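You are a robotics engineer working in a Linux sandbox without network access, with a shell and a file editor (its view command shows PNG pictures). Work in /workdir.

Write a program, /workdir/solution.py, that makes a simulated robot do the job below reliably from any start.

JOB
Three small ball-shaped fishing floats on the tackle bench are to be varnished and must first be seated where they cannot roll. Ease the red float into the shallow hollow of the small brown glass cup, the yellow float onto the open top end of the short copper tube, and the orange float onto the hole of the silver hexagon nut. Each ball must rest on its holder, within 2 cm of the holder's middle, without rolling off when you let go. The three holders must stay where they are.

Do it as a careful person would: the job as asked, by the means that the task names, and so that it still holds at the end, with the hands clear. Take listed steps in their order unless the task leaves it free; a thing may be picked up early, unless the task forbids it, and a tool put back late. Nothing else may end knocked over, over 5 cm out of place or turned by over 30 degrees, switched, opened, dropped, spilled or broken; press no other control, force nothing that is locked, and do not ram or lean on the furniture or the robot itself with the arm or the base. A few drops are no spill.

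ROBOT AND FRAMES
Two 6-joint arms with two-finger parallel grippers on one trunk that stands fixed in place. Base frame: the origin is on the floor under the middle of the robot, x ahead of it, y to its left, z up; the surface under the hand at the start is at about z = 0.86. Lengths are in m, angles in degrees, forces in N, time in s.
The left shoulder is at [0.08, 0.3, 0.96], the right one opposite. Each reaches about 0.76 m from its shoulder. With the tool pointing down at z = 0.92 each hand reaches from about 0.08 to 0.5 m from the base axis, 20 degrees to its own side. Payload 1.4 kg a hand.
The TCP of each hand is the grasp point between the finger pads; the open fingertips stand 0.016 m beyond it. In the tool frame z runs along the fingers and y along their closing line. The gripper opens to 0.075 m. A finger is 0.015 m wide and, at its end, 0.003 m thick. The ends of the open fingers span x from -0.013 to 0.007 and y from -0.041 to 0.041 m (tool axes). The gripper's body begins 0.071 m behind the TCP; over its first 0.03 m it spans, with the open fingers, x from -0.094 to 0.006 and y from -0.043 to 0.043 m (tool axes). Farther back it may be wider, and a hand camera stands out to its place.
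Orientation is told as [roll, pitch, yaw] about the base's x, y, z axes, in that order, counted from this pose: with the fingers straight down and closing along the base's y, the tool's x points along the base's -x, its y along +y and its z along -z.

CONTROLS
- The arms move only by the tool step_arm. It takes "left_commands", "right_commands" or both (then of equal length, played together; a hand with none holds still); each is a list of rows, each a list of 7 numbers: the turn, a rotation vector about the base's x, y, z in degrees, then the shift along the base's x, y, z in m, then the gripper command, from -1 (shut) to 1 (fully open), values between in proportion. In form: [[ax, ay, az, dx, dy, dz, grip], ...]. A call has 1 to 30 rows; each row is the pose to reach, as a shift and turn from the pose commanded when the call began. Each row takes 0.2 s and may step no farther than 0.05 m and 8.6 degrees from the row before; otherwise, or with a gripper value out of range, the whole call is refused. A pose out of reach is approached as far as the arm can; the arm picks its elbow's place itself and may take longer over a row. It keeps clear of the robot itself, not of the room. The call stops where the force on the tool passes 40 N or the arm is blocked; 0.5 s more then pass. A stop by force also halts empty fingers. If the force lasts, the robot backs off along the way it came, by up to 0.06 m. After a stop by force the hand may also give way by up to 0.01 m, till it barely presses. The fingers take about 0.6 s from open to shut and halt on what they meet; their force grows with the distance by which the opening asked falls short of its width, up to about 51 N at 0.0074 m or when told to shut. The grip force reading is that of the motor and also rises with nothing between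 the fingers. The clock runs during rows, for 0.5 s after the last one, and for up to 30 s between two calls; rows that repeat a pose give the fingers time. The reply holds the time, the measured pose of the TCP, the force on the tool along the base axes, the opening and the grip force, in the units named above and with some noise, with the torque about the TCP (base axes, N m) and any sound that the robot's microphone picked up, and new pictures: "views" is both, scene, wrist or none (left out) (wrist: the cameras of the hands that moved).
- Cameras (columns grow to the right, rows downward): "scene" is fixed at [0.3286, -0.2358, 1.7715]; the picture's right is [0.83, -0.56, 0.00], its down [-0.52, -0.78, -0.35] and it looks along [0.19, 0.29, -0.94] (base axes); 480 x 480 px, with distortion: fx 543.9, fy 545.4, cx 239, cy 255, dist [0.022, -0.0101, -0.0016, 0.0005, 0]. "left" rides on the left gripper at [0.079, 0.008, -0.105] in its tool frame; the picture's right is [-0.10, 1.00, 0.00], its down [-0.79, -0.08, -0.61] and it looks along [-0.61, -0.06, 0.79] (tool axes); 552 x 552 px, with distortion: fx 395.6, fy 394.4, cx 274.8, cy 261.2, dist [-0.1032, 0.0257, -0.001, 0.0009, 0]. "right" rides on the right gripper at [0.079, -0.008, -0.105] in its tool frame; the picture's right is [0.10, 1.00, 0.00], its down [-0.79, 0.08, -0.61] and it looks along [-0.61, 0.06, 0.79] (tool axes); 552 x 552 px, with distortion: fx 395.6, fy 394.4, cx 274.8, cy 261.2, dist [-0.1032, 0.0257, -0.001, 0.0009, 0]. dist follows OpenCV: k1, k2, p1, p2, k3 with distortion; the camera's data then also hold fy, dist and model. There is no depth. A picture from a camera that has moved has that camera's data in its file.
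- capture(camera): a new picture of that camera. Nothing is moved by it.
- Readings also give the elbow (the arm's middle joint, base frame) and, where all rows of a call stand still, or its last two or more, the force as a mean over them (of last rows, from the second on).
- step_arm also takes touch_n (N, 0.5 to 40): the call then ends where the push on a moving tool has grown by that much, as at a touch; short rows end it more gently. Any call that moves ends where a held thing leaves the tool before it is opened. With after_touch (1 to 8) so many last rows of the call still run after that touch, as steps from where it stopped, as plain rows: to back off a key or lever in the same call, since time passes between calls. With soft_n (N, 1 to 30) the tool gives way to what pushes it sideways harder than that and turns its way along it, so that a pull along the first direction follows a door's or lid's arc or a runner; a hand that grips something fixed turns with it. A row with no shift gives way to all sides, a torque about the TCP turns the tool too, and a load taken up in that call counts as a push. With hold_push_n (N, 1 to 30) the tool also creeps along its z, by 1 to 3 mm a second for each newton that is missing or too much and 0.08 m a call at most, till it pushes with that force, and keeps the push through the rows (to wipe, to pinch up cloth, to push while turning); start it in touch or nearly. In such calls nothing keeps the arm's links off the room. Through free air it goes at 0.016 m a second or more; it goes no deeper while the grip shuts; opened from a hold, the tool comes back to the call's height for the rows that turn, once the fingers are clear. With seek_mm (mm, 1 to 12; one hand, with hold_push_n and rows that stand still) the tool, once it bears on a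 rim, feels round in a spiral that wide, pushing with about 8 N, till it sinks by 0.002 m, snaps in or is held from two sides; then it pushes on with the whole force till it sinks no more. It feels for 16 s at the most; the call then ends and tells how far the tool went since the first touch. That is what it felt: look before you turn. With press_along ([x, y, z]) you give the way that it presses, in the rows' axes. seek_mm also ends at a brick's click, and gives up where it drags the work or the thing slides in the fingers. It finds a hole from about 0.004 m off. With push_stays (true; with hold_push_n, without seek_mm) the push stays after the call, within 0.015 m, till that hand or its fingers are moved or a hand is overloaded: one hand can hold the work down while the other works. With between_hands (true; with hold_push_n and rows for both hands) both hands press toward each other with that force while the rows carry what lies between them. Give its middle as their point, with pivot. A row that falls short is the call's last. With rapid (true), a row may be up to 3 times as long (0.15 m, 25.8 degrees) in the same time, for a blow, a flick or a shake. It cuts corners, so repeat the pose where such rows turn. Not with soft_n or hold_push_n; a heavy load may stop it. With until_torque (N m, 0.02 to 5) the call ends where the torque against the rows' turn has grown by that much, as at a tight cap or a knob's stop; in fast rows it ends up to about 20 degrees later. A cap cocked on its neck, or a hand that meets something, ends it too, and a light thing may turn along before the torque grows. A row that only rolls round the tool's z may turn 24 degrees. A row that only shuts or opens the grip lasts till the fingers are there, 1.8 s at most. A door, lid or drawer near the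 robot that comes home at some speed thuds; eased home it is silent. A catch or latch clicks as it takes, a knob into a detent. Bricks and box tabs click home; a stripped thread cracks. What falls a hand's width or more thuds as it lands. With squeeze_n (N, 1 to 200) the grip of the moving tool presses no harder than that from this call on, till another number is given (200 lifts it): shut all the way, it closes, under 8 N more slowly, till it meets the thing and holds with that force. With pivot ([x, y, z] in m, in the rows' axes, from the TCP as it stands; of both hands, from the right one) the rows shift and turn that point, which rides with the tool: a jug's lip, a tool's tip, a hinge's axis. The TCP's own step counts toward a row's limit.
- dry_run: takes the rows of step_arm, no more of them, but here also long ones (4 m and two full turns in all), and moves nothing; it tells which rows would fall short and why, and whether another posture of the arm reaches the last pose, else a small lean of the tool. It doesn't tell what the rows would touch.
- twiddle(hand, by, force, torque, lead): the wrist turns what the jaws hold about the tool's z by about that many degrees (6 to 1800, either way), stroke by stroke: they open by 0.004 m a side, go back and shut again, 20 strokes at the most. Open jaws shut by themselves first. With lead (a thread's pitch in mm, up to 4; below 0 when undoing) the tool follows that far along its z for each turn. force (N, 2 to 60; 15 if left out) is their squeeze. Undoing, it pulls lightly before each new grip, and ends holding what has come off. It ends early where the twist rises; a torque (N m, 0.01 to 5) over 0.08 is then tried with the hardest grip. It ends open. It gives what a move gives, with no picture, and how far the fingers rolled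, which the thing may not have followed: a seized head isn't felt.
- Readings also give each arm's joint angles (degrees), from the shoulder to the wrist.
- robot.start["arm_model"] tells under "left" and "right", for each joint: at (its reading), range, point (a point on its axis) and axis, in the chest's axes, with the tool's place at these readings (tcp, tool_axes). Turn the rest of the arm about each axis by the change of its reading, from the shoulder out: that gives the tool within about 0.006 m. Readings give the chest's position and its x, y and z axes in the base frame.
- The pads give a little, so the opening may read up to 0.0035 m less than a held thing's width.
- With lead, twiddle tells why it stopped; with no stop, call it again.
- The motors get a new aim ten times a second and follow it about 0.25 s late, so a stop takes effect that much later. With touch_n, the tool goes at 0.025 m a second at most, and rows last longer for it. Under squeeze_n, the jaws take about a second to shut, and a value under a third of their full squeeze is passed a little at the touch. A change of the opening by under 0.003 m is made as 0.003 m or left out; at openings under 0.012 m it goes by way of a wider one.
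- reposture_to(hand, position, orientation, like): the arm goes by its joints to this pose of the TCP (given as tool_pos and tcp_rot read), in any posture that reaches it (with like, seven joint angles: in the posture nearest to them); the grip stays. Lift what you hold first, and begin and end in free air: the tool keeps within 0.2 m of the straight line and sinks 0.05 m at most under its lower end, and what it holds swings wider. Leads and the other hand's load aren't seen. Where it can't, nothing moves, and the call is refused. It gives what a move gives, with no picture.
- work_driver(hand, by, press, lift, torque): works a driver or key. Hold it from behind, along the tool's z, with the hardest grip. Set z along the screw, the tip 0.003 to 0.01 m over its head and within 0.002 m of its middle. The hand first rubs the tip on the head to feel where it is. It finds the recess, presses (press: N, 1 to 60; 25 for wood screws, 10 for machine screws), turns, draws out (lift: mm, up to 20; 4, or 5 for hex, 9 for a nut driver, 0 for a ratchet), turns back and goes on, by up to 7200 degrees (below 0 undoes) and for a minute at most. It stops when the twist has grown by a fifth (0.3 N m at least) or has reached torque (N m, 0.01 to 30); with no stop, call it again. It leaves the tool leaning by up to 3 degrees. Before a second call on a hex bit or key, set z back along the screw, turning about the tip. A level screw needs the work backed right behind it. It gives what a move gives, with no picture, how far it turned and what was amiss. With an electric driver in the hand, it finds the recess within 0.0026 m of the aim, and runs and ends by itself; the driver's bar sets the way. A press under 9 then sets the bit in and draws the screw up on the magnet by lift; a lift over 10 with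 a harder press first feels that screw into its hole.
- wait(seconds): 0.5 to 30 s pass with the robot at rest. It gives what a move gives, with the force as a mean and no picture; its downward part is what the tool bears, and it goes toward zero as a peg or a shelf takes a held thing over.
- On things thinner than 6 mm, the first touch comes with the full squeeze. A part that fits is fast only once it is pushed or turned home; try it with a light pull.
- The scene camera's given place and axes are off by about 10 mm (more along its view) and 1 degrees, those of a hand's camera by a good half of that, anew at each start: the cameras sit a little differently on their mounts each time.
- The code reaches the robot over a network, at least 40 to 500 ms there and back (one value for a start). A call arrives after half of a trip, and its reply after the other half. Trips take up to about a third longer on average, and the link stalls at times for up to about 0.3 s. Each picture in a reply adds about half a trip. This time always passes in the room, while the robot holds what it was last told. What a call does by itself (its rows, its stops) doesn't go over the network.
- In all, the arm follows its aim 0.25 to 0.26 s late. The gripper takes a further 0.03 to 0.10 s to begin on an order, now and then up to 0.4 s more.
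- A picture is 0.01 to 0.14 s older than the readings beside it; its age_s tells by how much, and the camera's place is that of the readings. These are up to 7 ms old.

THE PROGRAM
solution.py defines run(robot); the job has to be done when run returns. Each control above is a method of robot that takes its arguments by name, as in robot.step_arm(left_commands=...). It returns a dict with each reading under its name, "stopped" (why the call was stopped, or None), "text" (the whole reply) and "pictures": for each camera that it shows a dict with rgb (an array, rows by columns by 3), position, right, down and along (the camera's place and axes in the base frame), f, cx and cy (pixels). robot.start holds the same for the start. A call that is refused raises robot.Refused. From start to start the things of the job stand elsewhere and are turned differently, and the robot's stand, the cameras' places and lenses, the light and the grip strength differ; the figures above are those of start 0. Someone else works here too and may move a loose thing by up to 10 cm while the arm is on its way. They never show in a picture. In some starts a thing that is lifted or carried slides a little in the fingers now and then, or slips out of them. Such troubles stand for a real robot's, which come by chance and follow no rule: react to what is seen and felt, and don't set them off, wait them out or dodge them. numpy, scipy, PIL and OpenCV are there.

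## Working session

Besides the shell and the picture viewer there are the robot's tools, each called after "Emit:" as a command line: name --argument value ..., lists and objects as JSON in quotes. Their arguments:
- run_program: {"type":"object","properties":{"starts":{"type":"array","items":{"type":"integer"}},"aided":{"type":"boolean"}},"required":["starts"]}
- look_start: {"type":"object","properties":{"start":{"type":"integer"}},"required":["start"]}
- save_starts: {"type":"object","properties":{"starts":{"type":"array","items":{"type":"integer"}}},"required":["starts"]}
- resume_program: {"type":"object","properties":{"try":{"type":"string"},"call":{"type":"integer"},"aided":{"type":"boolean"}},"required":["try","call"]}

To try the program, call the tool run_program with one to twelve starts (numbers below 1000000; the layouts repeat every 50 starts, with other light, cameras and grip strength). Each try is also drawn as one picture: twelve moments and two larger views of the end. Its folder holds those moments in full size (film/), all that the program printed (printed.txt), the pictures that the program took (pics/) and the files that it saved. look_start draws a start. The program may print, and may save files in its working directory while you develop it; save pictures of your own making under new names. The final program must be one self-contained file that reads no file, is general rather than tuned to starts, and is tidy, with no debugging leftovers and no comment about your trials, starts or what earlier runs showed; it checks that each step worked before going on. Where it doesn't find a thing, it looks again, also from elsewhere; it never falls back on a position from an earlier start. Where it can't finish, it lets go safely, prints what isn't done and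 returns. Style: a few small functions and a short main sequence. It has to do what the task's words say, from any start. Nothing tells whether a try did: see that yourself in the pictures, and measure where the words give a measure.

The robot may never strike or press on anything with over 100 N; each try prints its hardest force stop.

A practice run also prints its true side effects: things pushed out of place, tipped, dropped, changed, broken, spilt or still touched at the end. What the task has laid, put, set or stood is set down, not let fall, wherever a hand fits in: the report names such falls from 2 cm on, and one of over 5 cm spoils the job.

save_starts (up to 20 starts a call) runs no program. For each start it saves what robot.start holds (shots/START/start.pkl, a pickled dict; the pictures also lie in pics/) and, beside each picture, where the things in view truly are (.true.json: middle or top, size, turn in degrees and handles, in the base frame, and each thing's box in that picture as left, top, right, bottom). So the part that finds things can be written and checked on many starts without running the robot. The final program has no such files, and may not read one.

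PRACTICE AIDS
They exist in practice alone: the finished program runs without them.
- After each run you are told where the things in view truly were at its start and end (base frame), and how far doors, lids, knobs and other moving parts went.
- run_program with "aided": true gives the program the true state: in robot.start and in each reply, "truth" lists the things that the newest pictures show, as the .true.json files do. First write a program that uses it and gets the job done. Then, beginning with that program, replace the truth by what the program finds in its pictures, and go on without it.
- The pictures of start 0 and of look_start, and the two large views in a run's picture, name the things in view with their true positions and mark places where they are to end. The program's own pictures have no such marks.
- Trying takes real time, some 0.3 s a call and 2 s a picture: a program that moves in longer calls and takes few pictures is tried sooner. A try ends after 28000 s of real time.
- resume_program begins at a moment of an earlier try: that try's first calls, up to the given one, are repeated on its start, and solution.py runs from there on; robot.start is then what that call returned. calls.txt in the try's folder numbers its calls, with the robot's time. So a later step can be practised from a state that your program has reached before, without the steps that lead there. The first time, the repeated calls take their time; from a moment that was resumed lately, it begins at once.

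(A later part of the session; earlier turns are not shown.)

Emit:
run_program --starts '[8,9,10,11,13,14,15,16,17,18,19]' --aided true

```text
start 8: the program ran to its end; ended at 145 s after 63 calls; force stops 0; side effects: none; picture: runs/014_start8/film.png
truly, at the start (base frame, m): bobber middle [0.504, 0.032, 0.876], turned 46.0 degrees; copper coupler middle [0.519, 0.259, 0.877], turned 130.0 degrees; bobber middle [0.351, -0.088, 0.876], turned 96.0 degrees; caster cup middle [0.416, -0.001, 0.866], turned -96.0 degrees; bobber middle [0.456, -0.105, 0.876], turned 155.0 degrees; hex nut middle [0.545, -0.273, 0.865], turned -55.0 degrees; paint brush middle [0.332, 0.18, 0.868], turned 90.0 degrees; reel cloth middle [0.42, -0.41, 0.86], its own corners [[0.513, -0.507, 0.86], [0.506, -0.307, 0.86], [0.327, -0.313, 0.86], [0.334, -0.513, 0.86]], 100% lying open; sanding block middle [0.372, 0.4, 0.875], turned 90.0 degrees; varnish tin middle [0.582, -0.36, 0.895], turned 0.0 degrees; spooler crank middle [0.62, 0.316, 0.977], turned to 0.0 degrees (shut 0.0, open 360.0); reel spool middle [0.42, 0.59, 0.878], turned -90.0 degrees; dock lamp middle [0.723, -0.431, 1.0], turned -90.0 degrees; battery pack middle [0.77, -0.24, 0.905], turned 0.0 degrees; charger switch middle [0.7, -0.04, 0.879], turned to -0.0 degrees (shut 0.0, open 50.0); battery pack middle [0.82, 0.2, 0.905], turned 0.0 degrees
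truly, at the end (base frame, m): bobber middle [0.518, 0.259, 0.91], turned 75.0 degrees; copper coupler middle [0.519, 0.259, 0.877], turned 129.0 degrees; bobber middle [0.416, 0.0, 0.888], turned 111.0 degrees; caster cup middle [0.416, -0.001, 0.866], turned -96.0 degrees; bobber middle [0.549, -0.273, 0.886], turned 124.0 degrees; hex nut middle [0.545, -0.273, 0.865], turned -55.0 degrees; sanding block middle [0.372, 0.4, 0.875], turned 90.0 degrees; reel cloth middle [0.42, -0.41, 0.86], its own corners [[0.513, -0.507, 0.86], [0.506, -0.307, 0.86], [0.327, -0.313, 0.86], [0.334, -0.513, 0.86]], 100% lying open; reel spool middle [0.42, 0.59, 0.878], turned -90.0 degrees; paint brush middle [0.332, 0.18, 0.868], turned 90.0 degrees; reel spool middle [0.42, 0.68, 0.878], turned -90.0 degrees; varnish tin middle [0.582, -0.36, 0.895], turned 0.0 degrees; spooler crank middle [0.62, 0.316, 0.977], turned to 0.0 degrees (shut 0.0, open 360.0); dock sign middle [0.42, -0.78, 0.88], turned -90.0 degrees; dock lamp middle [0.723, -0.431, 1.0], turned -90.0 degrees
truly, parts that move: spooler crank turns from 0 (shut) to 360 (open) degrees: 0 at the start, 0 to 0 on the way, 0 at the end; charger switch turns from 0 (shut) to 50 (open) degrees: -0 at the start, -0 to -0 on the way, -0 at the end; middle top tackle chest drawer slides from 0 (shut) to 385 (open) mm: 0 at the start, 0 to 0 on the way, 0 at the end; right top tackle chest drawer slides from 0 (shut) to 385 (open) mm: 0 at the start, 0 to 0 on the way, 0 at the end; dock lamp switch turns from 0 (shut) to 50 (open) degrees: -0 at the start, -0 to -0 on the way, -0 at the end; right second tackle chest drawer slides from 0 (shut) to 385 (open) mm: 0 at the start, 0 to 0 on the way, 0 at the end

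start 9: the program ran to its end; ended at 192 s after 72 calls; force stops 0; side effects: none; picture: runs/014_start9/film.png
truly, at the start (base frame, m): bobber middle [0.466, 0.096, 0.876], turned -164.0 degrees; copper coupler middle [0.644, 0.27, 0.877], turned 140.0 degrees; bobber middle [0.507, -0.07, 0.876], turned 109.0 degrees; caster cup middle [0.67, -0.063, 0.866], turned 107.0 degrees; bobber middle [0.485, -0.142, 0.876], turned -103.0 degrees; hex nut middle [0.577, -0.085, 0.865], turned -168.0 degrees; reel cloth middle [0.42, -0.36, 0.86], its own corners [[0.513, -0.457, 0.86], [0.506, -0.257, 0.86], [0.327, -0.263, 0.86], [0.334, -0.463, 0.86]], 100% lying open; paint brush middle [0.38, 0.264, 0.868], turned 90.0 degrees; sanding block middle [0.42, 0.484, 0.875], turned 90.0 degrees; varnish tin middle [0.63, -0.276, 0.895], turned 0.0 degrees; right top tackle chest drawer middle [0.564, -0.109, 0.703], slid to 0.0 (shut 0.0, open 0.385); middle top tackle chest drawer middle [0.565, 0.305, 0.702], slid to 0.0 (shut 0.0, open 0.385); spooler crank middle [0.62, 0.366, 0.977], turned to 0.0 degrees (shut 0.0, open 360.0); battery pack middle [0.77, -0.19, 0.905], turned 0.0 degrees; dock lamp middle [0.771, -0.347, 1.0], turned -90.0 degrees; dock sign middle [0.42, -0.73, 0.88], turned -90.0 degrees
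truly, at the end (base frame, m): bobber middle [0.643, 0.272, 0.91], turned -140.0 degrees; copper coupler middle [0.644, 0.27, 0.877], turned 140.0 degrees; bobber middle [0.671, -0.064, 0.888], turned 102.0 degrees; caster cup middle [0.67, -0.063, 0.866], turned 107.0 degrees; bobber middle [0.581, -0.083, 0.886], turned -101.0 degrees; sanding block middle [0.42, 0.484, 0.875], turned 90.0 degrees; reel cloth middle [0.42, -0.36, 0.86], its own corners [[0.513, -0.457, 0.86], [0.506, -0.257, 0.86], [0.327, -0.263, 0.86], [0.334, -0.463, 0.86]], 100% lying open; paint brush middle [0.38, 0.264, 0.868], turned 90.0 degrees; spooler crank middle [0.62, 0.366, 0.977], turned to 0.0 degrees (shut 0.0, open 360.0); dock sign middle [0.42, -0.73, 0.88], turned -90.0 degrees; varnish tin middle [0.63, -0.276, 0.895], turned 0.0 degrees; aerator switch middle [0.66, -0.625, 0.891], turned to -0.0 degrees (shut 0.0, open 50.0)
truly, parts that move: right top tackle chest drawer slides from 0 (shut) to 385 (open) mm: 0 at the start, 0 to 0 on the way, 0 at the end; middle top tackle chest drawer slides from 0 (shut) to 385 (open) mm: 0 at the start, 0 to 0 on the way, 0 at the end; spooler crank turns from 0 (shut) to 360 (open) degrees: 0 at the start, 0 to 0 on the way, 0 at the end; aerator switch turns from 0 (shut) to 50 (open) degrees: -0 at the start, -0 to -0 on the way, -0 at the end; charger switch turns from 0 (shut) to 50 (open) degrees: -0 at the start, -0 to -0 on the way, -0 at the end; dock lamp switch turns from 0 (shut) to 50 (open) degrees: -0 at the start, -0 to -0 on the way, -0 at the end
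Setback: the right hand's camera does not see the red float

start 10: the program ran to its end; ended at 244 s after 93 calls; force stops 0; side effects: spooler crank was changed; picture: runs/014_start10/film.png
truly, at the start (base frame, m): bobber middle [0.447, 0.044, 0.876], turned -99.0 degrees; copper coupler middle [0.674, 0.299, 0.877], turned 145.0 degrees; bobber middle [0.447, -0.133, 0.876], turned 61.0 degrees; caster cup middle [0.572, 0.027, 0.866], turned 23.0 degrees; bobber middle [0.408, -0.235, 0.876], turned 10.0 degrees; hex nut middle [0.498, -0.178, 0.865], turned 161.0 degrees; reel cloth middle [0.42, -0.36, 0.86], its own corners [[0.513, -0.457, 0.86], [0.506, -0.257, 0.86], [0.327, -0.263, 0.86], [0.334, -0.463, 0.86]], 100% lying open; paint brush middle [0.434, 0.23, 0.868], turned 90.0 degrees; sanding block middle [0.474, 0.45, 0.875], turned 90.0 degrees; varnish tin middle [0.684, -0.31, 0.895], turned 0.0 degrees; right top tackle chest drawer middle [0.564, -0.109, 0.703], slid to 0.0 (shut 0.0, open 0.385); middle top tackle chest drawer middle [0.565, 0.305, 0.702], slid to 0.0 (shut 0.0, open 0.385); spooler crank middle [0.62, 0.366, 0.977], turned to 0.0 degrees (shut 0.0, open 360.0); battery pack middle [0.77, -0.19, 0.905], turned 0.0 degrees; dock lamp switch middle [0.799, -0.41, 0.938], turned to -0.0 degrees (shut 0.0, open 50.0); charger switch middle [0.7, 0.01, 0.879], turned to -0.0 degrees (shut 0.0, open 50.0)
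truly, at the end (base frame, m): bobber middle [0.674, 0.299, 0.91], turned -64.0 degrees; copper coupler middle [0.674, 0.299, 0.877], turned 145.0 degrees; bobber middle [0.573, 0.027, 0.888], turned 101.0 degrees; caster cup middle [0.572, 0.027, 0.866], turned 23.0 degrees; bobber middle [0.499, -0.175, 0.885], turned -94.0 degrees; reel cloth middle [0.42, -0.36, 0.86], its own corners [[0.513, -0.457, 0.86], [0.506, -0.257, 0.86], [0.327, -0.263, 0.86], [0.334, -0.463, 0.86]], 100% lying open; sanding block middle [0.474, 0.45, 0.875], turned 90.0 degrees; paint brush middle [0.434, 0.23, 0.868], turned 90.0 degrees; spooler crank middle [0.597, 0.378, 0.977], turned to 53.7 degrees (shut 0.0, open 360.0); dock sign middle [0.42, -0.73, 0.88], turned -90.0 degrees; varnish tin middle [0.684, -0.31, 0.895], turned 0.0 degrees; aerator switch middle [0.66, -0.625, 0.891], turned to -0.0 degrees (shut 0.0, open 50.0)
truly, parts that move: right top tackle chest drawer slides from 0 (shut) to 385 (open) mm: 0 at the start, 0 to 0 on the way, 0 at the end; middle top tackle chest drawer slides from 0 (shut) to 385 (open) mm: 0 at the start, 0 to 0 on the way, 0 at the end; spooler crank turns from 0 (shut) to 360 (open) degrees: 0 at the start, -29 to 53.7 on the way, 53.7 at the end; dock lamp switch turns from 0 (shut) to 50 (open) degrees: -0 at the start, -0 to -0 on the way, -0 at the end; charger switch turns from 0 (shut) to 50 (open) degrees: -0 at the start, -0 to -0 on the way, -0 at the end; right second tackle chest drawer slides from 0 (shut) to 385 (open) mm: 0 at the start, 0 to 0 on the way, 0 at the end; aerator switch turns from 0 (shut) to 50 (open) degrees: -0 at the start, -0 to -0 on the way, -0 at the end; middle second tackle chest drawer slides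 from 0 (shut) to 385 (open) mm: 0 at the start, 0 to 0 on the way, 0 at the end
Setback: the left hand's camera does not see the red float

start 11: the program ran to its end; ended at 161 s after 66 calls; force stops 0; side effects: none; picture: runs/014_start11/film.png
truly, at the start (base frame, m): bobber middle [0.482, 0.096, 0.876], turned 97.0 degrees; copper coupler middle [0.539, 0.126, 0.877], turned 23.0 degrees; bobber middle [0.426, -0.005, 0.876], turned -79.0 degrees; caster cup middle [0.656, 0.13, 0.866], turned 139.0 degrees; bobber middle [0.569, -0.077, 0.876], turned 15.0 degrees; hex nut middle [0.53, -0.195, 0.865], turned -11.0 degrees; paint brush middle [0.47, 0.28, 0.868], turned 90.0 degrees; reel cloth middle [0.47, -0.31, 0.86], its own corners [[0.563, -0.407, 0.86], [0.556, -0.207, 0.86], [0.377, -0.213, 0.86], [0.384, -0.413, 0.86]], 100% lying open; sanding block middle [0.51, 0.5, 0.875], turned 90.0 degrees; middle top tackle chest drawer middle [0.615, 0.355, 0.702], slid to 0.0 (shut 0.0, open 0.385); spooler crank middle [0.67, 0.416, 0.977], turned to 0.0 degrees (shut 0.0, open 360.0); varnish tin middle [0.72, -0.26, 0.895], turned 0.0 degrees; right top tackle chest drawer middle [0.614, -0.059, 0.703], slid to 0.0 (shut 0.0, open 0.385); charger switch middle [0.75, 0.06, 0.879], turned to -0.0 degrees (shut 0.0, open 50.0); middle second tackle chest drawer middle [0.615, 0.355, 0.517], slid to 0.0 (shut 0.0, open 0.385); dock lamp switch middle [0.835, -0.36, 0.938], turned to -0.0 degrees (shut 0.0, open 50.0)
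truly, at the end (base frame, m): bobber middle [0.538, 0.126, 0.91], turned 103.0 degrees; copper coupler middle [0.539, 0.126, 0.877], turned 23.0 degrees; bobber middle [0.659, 0.128, 0.888], turned -54.0 degrees; caster cup middle [0.656, 0.13, 0.866], turned 139.0 degrees; bobber middle [0.531, -0.193, 0.886], turned 3.0 degrees; reel cloth middle [0.47, -0.31, 0.86], its own corners [[0.563, -0.407, 0.86], [0.556, -0.207, 0.86], [0.377, -0.213, 0.86], [0.384, -0.413, 0.86]], 100% lying open; paint brush middle [0.47, 0.28, 0.868], turned 90.0 degrees; sanding block middle [0.51, 0.5, 0.875], turned 90.0 degrees; dock sign middle [0.47, -0.68, 0.88], turned -90.0 degrees; spooler crank middle [0.67, 0.416, 0.977], turned to 0.0 degrees (shut 0.0, open 360.0); middle top tackle chest drawer middle [0.615, 0.355, 0.702], slid to 0.0 (shut 0.0, open 0.385)
truly, parts that move: middle top tackle chest drawer slides from 0 (shut) to 385 (open) mm: 0 at the start, 0 to 0 on the way, 0 at the end; spooler crank turns from 0 (shut) to 360 (open) degrees: 0 at the start, 0 to 0 on the way, 0 at the end; right top tackle chest drawer slides from 0 (shut) to 385 (open) mm: 0 at the start, 0 to 0 on the way, 0 at the end; charger switch turns from 0 (shut) to 50 (open) degrees: -0 at the start, -0 to -0 on the way, -0 at the end; middle second tackle chest drawer slides from 0 (shut) to 385 (open) mm: 0 at the start, 0 to 0 on the way, 0 at the end; dock lamp switch turns from 0 (shut) to 50 (open) degrees: -0 at the start, -0 to -0 on the way, -0 at the end; right second tackle chest drawer slides from 0 (shut) to 385 (open) mm: 0 at the start, 0 to 0 on the way, 0 at the end

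start 13: the program ran to its end; ended at 151 s after 66 calls; force stops 0; side effects: none; picture: runs/014_start13/film.png
truly, at the start (base frame, m): bobber middle [0.378, 0.023, 0.876], turned 61.0 degrees; copper coupler middle [0.72, 0.118, 0.877], turned 141.0 degrees; bobber middle [0.508, -0.006, 0.876], turned -114.0 degrees; caster cup middle [0.637, 0.043, 0.866], turned -99.0 degrees; bobber middle [0.44, -0.138, 0.876], turned -105.0 degrees; hex nut middle [0.565, -0.086, 0.865], turned -110.0 degrees; reel cloth middle [0.47, -0.31, 0.86], its own corners [[0.563, -0.407, 0.86], [0.556, -0.207, 0.86], [0.377, -0.213, 0.86], [0.384, -0.413, 0.86]], 100% lying open; paint brush middle [0.43, 0.239, 0.868], turned 90.0 degrees; sanding block middle [0.47, 0.459, 0.875], turned 90.0 degrees; varnish tin middle [0.68, -0.301, 0.895], turned 0.0 degrees; middle top tackle chest drawer middle [0.615, 0.355, 0.702], slid to 0.0 (shut 0.0, open 0.385); right top tackle chest drawer middle [0.614, -0.059, 0.703], slid to 0.0 (shut 0.0, open 0.385); dock sign middle [0.47, -0.68, 0.88], turned -90.0 degrees; spooler crank middle [0.67, 0.416, 0.977], turned to 0.0 degrees (shut 0.0, open 360.0); dock lamp middle [0.821, -0.372, 1.0], turned -90.0 degrees
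truly, at the end (base frame, m): bobber middle [0.721, 0.117, 0.91], turned 88.0 degrees; copper coupler middle [0.72, 0.118, 0.877], turned 141.0 degrees; bobber middle [0.639, 0.043, 0.888], turned -91.0 degrees; caster cup middle [0.637, 0.043, 0.866], turned -99.0 degrees; bobber middle [0.563, -0.085, 0.886], turned -107.0 degrees; sanding block middle [0.47, 0.459, 0.875], turned 90.0 degrees; reel cloth middle [0.47, -0.31, 0.86], its own corners [[0.563, -0.407, 0.86], [0.556, -0.207, 0.86], [0.377, -0.213, 0.86], [0.384, -0.413, 0.86]], 100% lying open; paint brush middle [0.43, 0.239, 0.868], turned 90.0 degrees; dock sign middle [0.47, -0.68, 0.88], turned -90.0 degrees; spooler crank middle [0.67, 0.416, 0.977], turned to 0.0 degrees (shut 0.0, open 360.0); varnish tin middle [0.68, -0.301, 0.895], turned 0.0 degrees
truly, parts that move: middle top tackle chest drawer slides from 0 (shut) to 385 (open) mm: 0 at the start, 0 to 0 on the way, 0 at the end; right top tackle chest drawer slides from 0 (shut) to 385 (open) mm: 0 at the start, 0 to 0 on the way, 0 at the end; spooler crank turns from 0 (shut) to 360 (open) degrees: 0 at the start, 0 to 0 on the way, 0 at the end; aerator switch turns from 0 (shut) to 50 (open) degrees: -0 at the start, -0 to -0 on the way, -0 at the end; charger switch turns from 0 (shut) to 50 (open) degrees: -0 at the start, -0 to -0 on the way, -0 at the end; right second tackle chest drawer slides from 0 (shut) to 385 (open) mm: 0 at the start, 0 to 0 on the way, 0 at the end

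start 14: the program ran to its end; ended at 165 s after 72 calls; force stops 0; side effects: none; picture: runs/014_start14/film.png
truly, at the start (base frame, m): bobber middle [0.465, 0.089, 0.876], turned 89.0 degrees; copper coupler middle [0.653, 0.039, 0.877], turned -71.0 degrees; bobber middle [0.447, -0.003, 0.876], turned -121.0 degrees; caster cup middle [0.584, 0.11, 0.866], turned 159.0 degrees; bobber middle [0.454, -0.162, 0.876], turned 61.0 degrees; hex nut middle [0.61, -0.195, 0.865], turned 156.0 degrees; reel cloth middle [0.42, -0.36, 0.86], its own corners [[0.513, -0.457, 0.86], [0.506, -0.257, 0.86], [0.327, -0.263, 0.86], [0.334, -0.463, 0.86]], 100% lying open; paint brush middle [0.439, 0.23, 0.868], turned 90.0 degrees; sanding block middle [0.479, 0.45, 0.875], turned 90.0 degrees; spooler crank middle [0.62, 0.366, 0.977], turned to 0.0 degrees (shut 0.0, open 360.0); varnish tin middle [0.689, -0.31, 0.895], turned 0.0 degrees; battery pack middle [0.77, -0.19, 0.905], turned 0.0 degrees; charger switch middle [0.7, 0.01, 0.879], turned to -0.0 degrees (shut 0.0, open 50.0); battery pack middle [0.82, 0.33, 0.905], turned 0.0 degrees; battery pack middle [0.82, 0.25, 0.905], turned 0.0 degrees
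truly, at the end (base frame, m): bobber middle [0.654, 0.039, 0.91], turned 90.0 degrees; copper coupler middle [0.653, 0.039, 0.877], turned -71.0 degrees; bobber middle [0.584, 0.11, 0.888], turned -102.0 degrees; caster cup middle [0.584, 0.11, 0.866], turned 159.0 degrees; bobber middle [0.608, -0.194, 0.886], turned 52.0 degrees; reel cloth middle [0.42, -0.36, 0.86], its own corners [[0.513, -0.457, 0.86], [0.506, -0.257, 0.86], [0.327, -0.263, 0.86], [0.334, -0.463, 0.86]], 100% lying open; sanding block middle [0.479, 0.45, 0.875], turned 90.0 degrees; paint brush middle [0.439, 0.23, 0.868], turned 90.0 degrees; spooler crank middle [0.62, 0.366, 0.977], turned to 0.0 degrees (shut 0.0, open 360.0); dock sign middle [0.42, -0.73, 0.88], turned -90.0 degrees; aerator switch middle [0.66, -0.625, 0.891], turned to -0.0 degrees (shut 0.0, open 50.0); varnish tin middle [0.689, -0.31, 0.895], turned 0.0 degrees
truly, parts that move: spooler crank turns from 0 (shut) to 360 (open) degrees: 0 at the start, 0 to 0 on the way, 0 at the end; charger switch turns from 0 (shut) to 50 (open) degrees: -0 at the start, -0 to -0 on the way, -0 at the end; middle top tackle chest drawer slides from 0 (shut) to 385 (open) mm: 0 at the start, 0 to 0 on the way, 0 at the end; aerator switch turns from 0 (shut) to 50 (open) degrees: -0 at the start, -0 to -0 on the way, -0 at the end; right top tackle chest drawer slides from 0 (shut) to 385 (open) mm: 0 at the start, 0 to 0 on the way, 0 at the end; right second tackle chest drawer slides from 0 (shut) to 385 (open) mm: 0 at the start, 0 to 0 on the way, 0 at the end; dock lamp switch turns from 0 (shut) to 50 (open) degrees: -0 at the start, -0 to -0 on the way, -0 at the end
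Setback: the left hand's camera does not see the yellow float

start 15: the program ran to its end; ended at 151 s after 64 calls; force stops 0; side effects: none; picture: runs/014_start15/film.png
truly, at the start (base frame, m): bobber middle [0.503, -0.026, 0.876], turned 50.0 degrees; copper coupler middle [0.509, 0.214, 0.877], turned -121.0 degrees; bobber middle [0.389, 0.023, 0.876], turned -51.0 degrees; caster cup middle [0.587, 0.026, 0.866], turned 33.0 degrees; bobber middle [0.403, -0.195, 0.876], turned -94.0 degrees; hex nut middle [0.461, -0.193, 0.865], turned -105.0 degrees; reel cloth middle [0.42, -0.36, 0.86], its own corners [[0.513, -0.457, 0.86], [0.506, -0.257, 0.86], [0.327, -0.263, 0.86], [0.334, -0.463, 0.86]], 100% lying open; paint brush middle [0.38, 0.283, 0.868], turned 90.0 degrees; sanding block middle [0.42, 0.503, 0.875], turned 90.0 degrees; varnish tin middle [0.63, -0.257, 0.895], turned 0.0 degrees; right top tackle chest drawer middle [0.564, -0.109, 0.703], slid to 0.0 (shut 0.0, open 0.385); middle top tackle chest drawer middle [0.565, 0.305, 0.702], slid to 0.0 (shut 0.0, open 0.385); spooler crank middle [0.62, 0.366, 0.977], turned to 0.0 degrees (shut 0.0, open 360.0); dock lamp switch middle [0.745, -0.357, 0.938], turned to -0.0 degrees (shut 0.0, open 50.0); battery pack middle [0.77, -0.19, 0.905], turned 0.0 degrees; dock lamp middle [0.771, -0.328, 1.0], turned -90.0 degrees
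truly, at the end (base frame, m): bobber middle [0.509, 0.214, 0.91], turned 70.0 degrees; copper coupler middle [0.509, 0.214, 0.877], turned -121.0 degrees; bobber middle [0.588, 0.026, 0.888], turned -43.0 degrees; caster cup middle [0.587, 0.026, 0.866], turned 33.0 degrees; bobber middle [0.461, -0.194, 0.886], turned -98.0 degrees; reel cloth middle [0.42, -0.36, 0.86], its own corners [[0.513, -0.457, 0.86], [0.506, -0.257, 0.86], [0.327, -0.263, 0.86], [0.334, -0.463, 0.86]], 100% lying open; paint brush middle [0.38, 0.283, 0.868], turned 90.0 degrees; spooler crank middle [0.62, 0.366, 0.977], turned to 0.0 degrees (shut 0.0, open 360.0); dock sign middle [0.42, -0.73, 0.88], turned -90.0 degrees; varnish tin middle [0.63, -0.257, 0.895], turned 0.0 degrees; middle top tackle chest drawer middle [0.565, 0.305, 0.702], slid to 0.0 (shut 0.0, open 0.385); aerator switch middle [0.66, -0.625, 0.891], turned to -0.0 degrees (shut 0.0, open 50.0)
truly, parts that move: right top tackle chest drawer slides from 0 (shut) to 385 (open) mm: 0 at the start, 0 to 0 on the way, 0 at the end; middle top tackle chest drawer slides from 0 (shut) to 385 (open) mm: 0 at the start, 0 to 0 on the way, 0 at the end; spooler crank turns from 0 (shut) to 360 (open) degrees: 0 at the start, 0 to 0 on the way, 0 at the end; dock lamp switch turns from 0 (shut) to 50 (open) degrees: -0 at the start, -0 to -0 on the way, -0 at the end; aerator switch turns from 0 (shut) to 50 (open) degrees: -0 at the start, -0 to -0 on the way, -0 at the end; charger switch turns from 0 (shut) to 50 (open) degrees: -0 at the start, -0 to -0 on the way, -0 at the end; right second tackle chest drawer slides from 0 (shut) to 385 (open) mm: 0 at the start, 0 to 0 on the way, 0 at the end

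start 16: the program ran to its end; ended at 130 s after 51 calls; force stops 0; side effects: none; picture: runs/014_start16/film.png
truly, at the start (base frame, m): bobber middle [0.485, 0.074, 0.876], turned -26.0 degrees; copper coupler middle [0.72, 0.186, 0.877], turned 86.0 degrees; bobber middle [0.482, -0.117, 0.876], turned 94.0 degrees; caster cup middle [0.71, -0.039, 0.866], turned 116.0 degrees; bobber middle [0.482, -0.21, 0.876], turned -157.0 degrees; hex nut middle [0.594, -0.045, 0.865], turned -103.0 degrees; paint brush middle [0.48, 0.294, 0.868], turned 90.0 degrees; reel cloth middle [0.52, -0.36, 0.86], its own corners [[0.613, -0.457, 0.86], [0.606, -0.257, 0.86], [0.427, -0.263, 0.86], [0.434, -0.463, 0.86]], 100% lying open; sanding block middle [0.52, 0.514, 0.875], turned 90.0 degrees; middle top tackle chest drawer middle [0.665, 0.305, 0.702], slid to 0.0 (shut 0.0, open 0.385); varnish tin middle [0.73, -0.246, 0.895], turned 0.0 degrees; spooler crank middle [0.72, 0.366, 0.977], turned to 0.0 degrees (shut 0.0, open 360.0); reel spool middle [0.52, 0.64, 0.878], turned -90.0 degrees; right top tackle chest drawer middle [0.664, -0.109, 0.703], slid to 0.0 (shut 0.0, open 0.385); reel spool middle [0.52, 0.73, 0.878], turned -90.0 degrees
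truly, at the end (base frame, m): bobber middle [0.72, 0.188, 0.91], turned -7.0 degrees; copper coupler middle [0.72, 0.186, 0.877], turned 86.0 degrees; bobber middle [0.482, -0.117, 0.876], turned 94.0 degrees; caster cup middle [0.71, -0.039, 0.866], turned 116.0 degrees; bobber middle [0.597, -0.043, 0.886], turned -153.0 degrees; hex nut middle [0.594, -0.045, 0.865], turned -103.0 degrees; paint brush middle [0.48, 0.294, 0.868], turned 90.0 degrees; sanding block middle [0.52, 0.514, 0.875], turned 90.0 degrees; reel cloth middle [0.52, -0.36, 0.86], its own corners [[0.613, -0.457, 0.86], [0.606, -0.257, 0.86], [0.427, -0.263, 0.86], [0.434, -0.463, 0.86]], 100% lying open; reel spool middle [0.52, 0.64, 0.878], turned -90.0 degrees; reel spool middle [0.52, 0.73, 0.878], turned -90.0 degrees; dock sign middle [0.52, -0.73, 0.88], turned -90.0 degrees; spooler crank middle [0.72, 0.366, 0.977], turned to 0.0 degrees (shut 0.0, open 360.0)
truly, parts that move: middle top tackle chest drawer slides from 0 (shut) to 385 (open) mm: 0 at the start, 0 to 0 on the way, 0 at the end; spooler crank turns from 0 (shut) to 360 (open) degrees: 0 at the start, 0 to 0 on the way, 0 at the end; right top tackle chest drawer slides from 0 (shut) to 385 (open) mm: 0 at the start, 0 to 0 on the way, 0 at the end; charger switch turns from 0 (shut) to 50 (open) degrees: -0 at the start, -0 to -0 on the way, -0 at the end; right second tackle chest drawer slides from 0 (shut) to 385 (open) mm: 0 at the start, 0 to 0 on the way, 0 at the end; dock lamp switch turns from 0 (shut) to 50 (open) degrees: -0 at the start, -0 to -0 on the way, -0 at the end
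Setback: the red float or its holder is out of reach
Setback: the red float or its holder is out of reach
Setback: the red float or its holder is out of reach
Setback: the red float or its holder is out of reach
Setback: the red float or its holder is out of reach
Setback: the red float or its holder is out of reach
The red float is NOT seated on the cup.

start 17: the program ran to its end; ended at 206 s after 92 calls; force stops 0; side effects: none; picture: runs/014_start17/film.png
truly, at the start (base frame, m): bobber middle [0.478, -0.02, 0.876], turned -54.0 degrees; copper coupler middle [0.706, 0.124, 0.877], turned -48.0 degrees; bobber middle [0.553, -0.213, 0.876], turned -35.0 degrees; caster cup middle [0.607, 0.058, 0.866], turned -109.0 degrees; bobber middle [0.411, -0.196, 0.876], turned 155.0 degrees; hex nut middle [0.503, -0.228, 0.865], turned 67.0 degrees; reel cloth middle [0.47, -0.36, 0.86], its own corners [[0.563, -0.457, 0.86], [0.556, -0.257, 0.86], [0.377, -0.263, 0.86], [0.384, -0.463, 0.86]], 100% lying open; paint brush middle [0.43, 0.193, 0.868], turned 90.0 degrees; sanding block middle [0.47, 0.413, 0.875], turned 90.0 degrees; varnish tin middle [0.68, -0.347, 0.895], turned 0.0 degrees; right top tackle chest drawer middle [0.614, -0.109, 0.703], slid to 0.0 (shut 0.0, open 0.385); middle top tackle chest drawer middle [0.615, 0.305, 0.702], slid to 0.0 (shut 0.0, open 0.385); spooler crank middle [0.67, 0.366, 0.977], turned to 0.0 degrees (shut 0.0, open 360.0); dock lamp switch middle [0.795, -0.447, 0.938], turned to -0.0 degrees (shut 0.0, open 50.0); battery pack middle [0.82, -0.19, 0.905], turned 0.0 degrees; dock sign middle [0.47, -0.73, 0.88], turned -90.0 degrees
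truly, at the end (base frame, m): bobber middle [0.7, 0.131, 0.91], turned -12.0 degrees; copper coupler middle [0.706, 0.124, 0.877], turned -48.0 degrees; bobber middle [0.608, 0.057, 0.888], turned -19.0 degrees; caster cup middle [0.607, 0.058, 0.866], turned -109.0 degrees; bobber middle [0.502, -0.228, 0.886], turned 147.0 degrees; sanding block middle [0.47, 0.413, 0.875], turned 90.0 degrees; reel cloth middle [0.47, -0.36, 0.86], its own corners [[0.563, -0.457, 0.86], [0.556, -0.257, 0.86], [0.377, -0.263, 0.86], [0.384, -0.463, 0.86]], 100% lying open; paint brush middle [0.43, 0.193, 0.868], turned 90.0 degrees; dock sign middle [0.47, -0.73, 0.88], turned -90.0 degrees; spooler crank middle [0.67, 0.366, 0.977], turned to 0.0 degrees (shut 0.0, open 360.0); varnish tin middle [0.68, -0.347, 0.895], turned 0.0 degrees
truly, parts that move: right top tackle chest drawer slides from 0 (shut) to 385 (open) mm: 0 at the start, 0 to 0 on the way, 0 at the end; middle top tackle chest drawer slides from 0 (shut) to 385 (open) mm: 0 at the start, 0 to 0 on the way, 0 at the end; spooler crank turns from 0 (shut) to 360 (open) degrees: 0 at the start, 0 to 0 on the way, 0 at the end; dock lamp switch turns from 0 (shut) to 50 (open) degrees: -0 at the start, -0 to -0 on the way, -0 at the end; charger switch turns from 0 (shut) to 50 (open) degrees: -0 at the start, -0 to -0 on the way, -0 at the end; right second tackle chest drawer slides from 0 (shut) to 385 (open) mm: 0 at the start, 0 to 0 on the way, 0 at the end
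Setback: the left hand did not get to the tube

start 18: the program ran to its end; ended at 170 s after 80 calls; force stops 0; side effects: none; picture: runs/014_start18/film.png
truly, at the start (base frame, m): bobber middle [0.496, 0.003, 0.876], turned -108.0 degrees; copper coupler middle [0.482, 0.232, 0.877], turned 95.0 degrees; bobber middle [0.568, -0.145, 0.876], turned -116.0 degrees; caster cup middle [0.697, -0.102, 0.866], turned -156.0 degrees; bobber middle [0.446, -0.083, 0.876], turned -53.0 degrees; hex nut middle [0.697, -0.165, 0.865], turned -99.0 degrees; reel cloth middle [0.47, -0.36, 0.86], its own corners [[0.563, -0.457, 0.86], [0.556, -0.257, 0.86], [0.377, -0.263, 0.86], [0.384, -0.463, 0.86]], 100% lying open; paint brush middle [0.393, 0.23, 0.868], turned 90.0 degrees; sanding block middle [0.433, 0.45, 0.875], turned 90.0 degrees; varnish tin middle [0.643, -0.31, 0.895], turned 0.0 degrees; right top tackle chest drawer middle [0.614, -0.109, 0.703], slid to 0.0 (shut 0.0, open 0.385); middle top tackle chest drawer middle [0.615, 0.305, 0.702], slid to 0.0 (shut 0.0, open 0.385); reel spool middle [0.47, 0.64, 0.878], turned -90.0 degrees; spooler crank middle [0.67, 0.366, 0.977], turned to 0.0 degrees (shut 0.0, open 360.0); dock lamp middle [0.784, -0.381, 1.0], turned -90.0 degrees; battery pack middle [0.82, -0.19, 0.905], turned 0.0 degrees
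truly, at the end (base frame, m): bobber middle [0.482, 0.232, 0.909], turned 172.0 degrees; copper coupler middle [0.482, 0.232, 0.877], turned 95.0 degrees; bobber middle [0.7, -0.098, 0.888], turned -109.0 degrees; caster cup middle [0.699, -0.101, 0.866], turned -156.0 degrees; bobber middle [0.698, -0.164, 0.886], turned -56.0 degrees; hex nut middle [0.697, -0.165, 0.865], turned -99.0 degrees; sanding block middle [0.433, 0.45, 0.875], turned 90.0 degrees; reel cloth middle [0.47, -0.36, 0.86], its own corners [[0.563, -0.457, 0.86], [0.556, -0.257, 0.86], [0.377, -0.263, 0.86], [0.384, -0.463, 0.86]], 100% lying open; paint brush middle [0.393, 0.23, 0.868], turned 90.0 degrees; reel spool middle [0.47, 0.64, 0.878], turned -90.0 degrees; dock sign middle [0.47, -0.73, 0.88], turned -90.0 degrees; spooler crank middle [0.67, 0.366, 0.977], turned to 0.0 degrees (shut 0.0, open 360.0); varnish tin middle [0.643, -0.31, 0.895], turned 0.0 degrees
truly, parts that move: right top tackle chest drawer slides from 0 (shut) to 385 (open) mm: 0 at the start, 0 to 0 on the way, 0 at the end; middle top tackle chest drawer slides from 0 (shut) to 385 (open) mm: 0 at the start, 0 to 0 on the way, 0 at the end; spooler crank turns from 0 (shut) to 360 (open) degrees: 0 at the start, 0 to 0 on the way, 0 at the end; charger switch turns from 0 (shut) to 50 (open) degrees: -0 at the start, -0 to -0 on the way, -0 at the end; right second tackle chest drawer slides from 0 (shut) to 385 (open) mm: 0 at the start, 0 to 0 on the way, 0 at the end; middle second tackle chest drawer slides from 0 (shut) to 385 (open) mm: 0 at the start, 0 to 0 on the way, 0 at the end
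Setback: the yellow float slipped out of the fingers

start 19: the program ran to its end; ended at 288 s after 91 calls; force stops 0; side effects: none; picture: runs/014_start19/film.png
truly, at the start (base frame, m): bobber middle [0.423, 0.077, 0.876], turned 13.0 degrees; copper coupler middle [0.537, 0.329, 0.877], turned -125.0 degrees; bobber middle [0.501, 0.147, 0.876], turned 82.0 degrees; caster cup middle [0.615, 0.183, 0.866], turned -163.0 degrees; bobber middle [0.449, 0.017, 0.876], turned -118.0 degrees; hex nut middle [0.563, 0.069, 0.865], turned 53.0 degrees; paint brush middle [0.43, 0.341, 0.868], turned 90.0 degrees; reel cloth middle [0.47, -0.31, 0.86], its own corners [[0.563, -0.407, 0.86], [0.556, -0.207, 0.86], [0.377, -0.213, 0.86], [0.384, -0.413, 0.86]], 100% lying open; sanding block middle [0.47, 0.561, 0.875], turned 90.0 degrees; middle top tackle chest drawer middle [0.615, 0.355, 0.702], slid to 0.0 (shut 0.0, open 0.385); spooler crank middle [0.67, 0.416, 0.977], turned to 0.0 degrees (shut 0.0, open 360.0); right top tackle chest drawer middle [0.614, -0.059, 0.703], slid to 0.0 (shut 0.0, open 0.385); reel spool middle [0.47, 0.69, 0.878], turned -90.0 degrees; charger switch middle [0.75, 0.06, 0.879], turned to -0.0 degrees (shut 0.0, open 50.0); middle second tackle chest drawer middle [0.615, 0.355, 0.517], slid to 0.0 (shut 0.0, open 0.385)
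truly, at the end (base frame, m): bobber middle [0.536, 0.329, 0.91], turned 48.0 degrees; copper coupler middle [0.537, 0.329, 0.877], turned -125.0 degrees; bobber middle [0.614, 0.184, 0.888], turned 90.0 degrees; caster cup middle [0.615, 0.183, 0.866], turned -163.0 degrees; bobber middle [0.583, 0.081, 0.882], turned -87.0 degrees; hex nut middle [0.563, 0.069, 0.865], turned 53.0 degrees; paint brush middle [0.43, 0.341, 0.868], turned 90.0 degrees; sanding block middle [0.47, 0.561, 0.875], turned 90.0 degrees; reel cloth middle [0.47, -0.31, 0.86], its own corners [[0.563, -0.407, 0.86], [0.556, -0.207, 0.86], [0.377, -0.213, 0.86], [0.384, -0.413, 0.86]], 100% lying open; dock sign middle [0.47, -0.68, 0.88], turned -90.0 degrees; reel spool middle [0.47, 0.69, 0.878], turned -90.0 degrees; spooler crank middle [0.67, 0.416, 0.977], turned to 0.0 degrees (shut 0.0, open 360.0); reel spool middle [0.47, 0.78, 0.878], turned -90.0 degrees; middle top tackle chest drawer middle [0.615, 0.355, 0.702], slid to 0.0 (shut 0.0, open 0.385)
truly, parts that move: middle top tackle chest drawer slides from 0 (shut) to 385 (open) mm: 0 at the start, 0 to 0 on the way, 0 at the end; spooler crank turns from 0 (shut) to 360 (open) degrees: 0 at the start, 0 to 0 on the way, 0 at the end; right top tackle chest drawer slides from 0 (shut) to 385 (open) mm: 0 at the start, 0 to 0 on the way, 0 at the end; charger switch turns from 0 (shut) to 50 (open) degrees: -0 at the start, -0 to -0 on the way, -0 at the end; middle second tackle chest drawer slides from 0 (shut) to 385 (open) mm: 0 at the start, 0 to 0 on the way, 0 at the end; aerator switch turns from 0 (shut) to 50 (open) degrees: -0 at the start, -0 to -0 on the way, -0 at the end; right second tackle chest drawer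 slides from 0 (shut) to 385 (open) mm: 0 at the start, 0 to 0 on the way, 0 at the end
Setback: the left hand's camera does not see the orange float
Setback: the left hand's camera does not see the orange float
Setback: the orange float is nowhere to be seen
Setback: the orange float is nowhere to be seen
Setback: the orange float is nowhere to be seen
The orange float is NOT seated on the nut.
```

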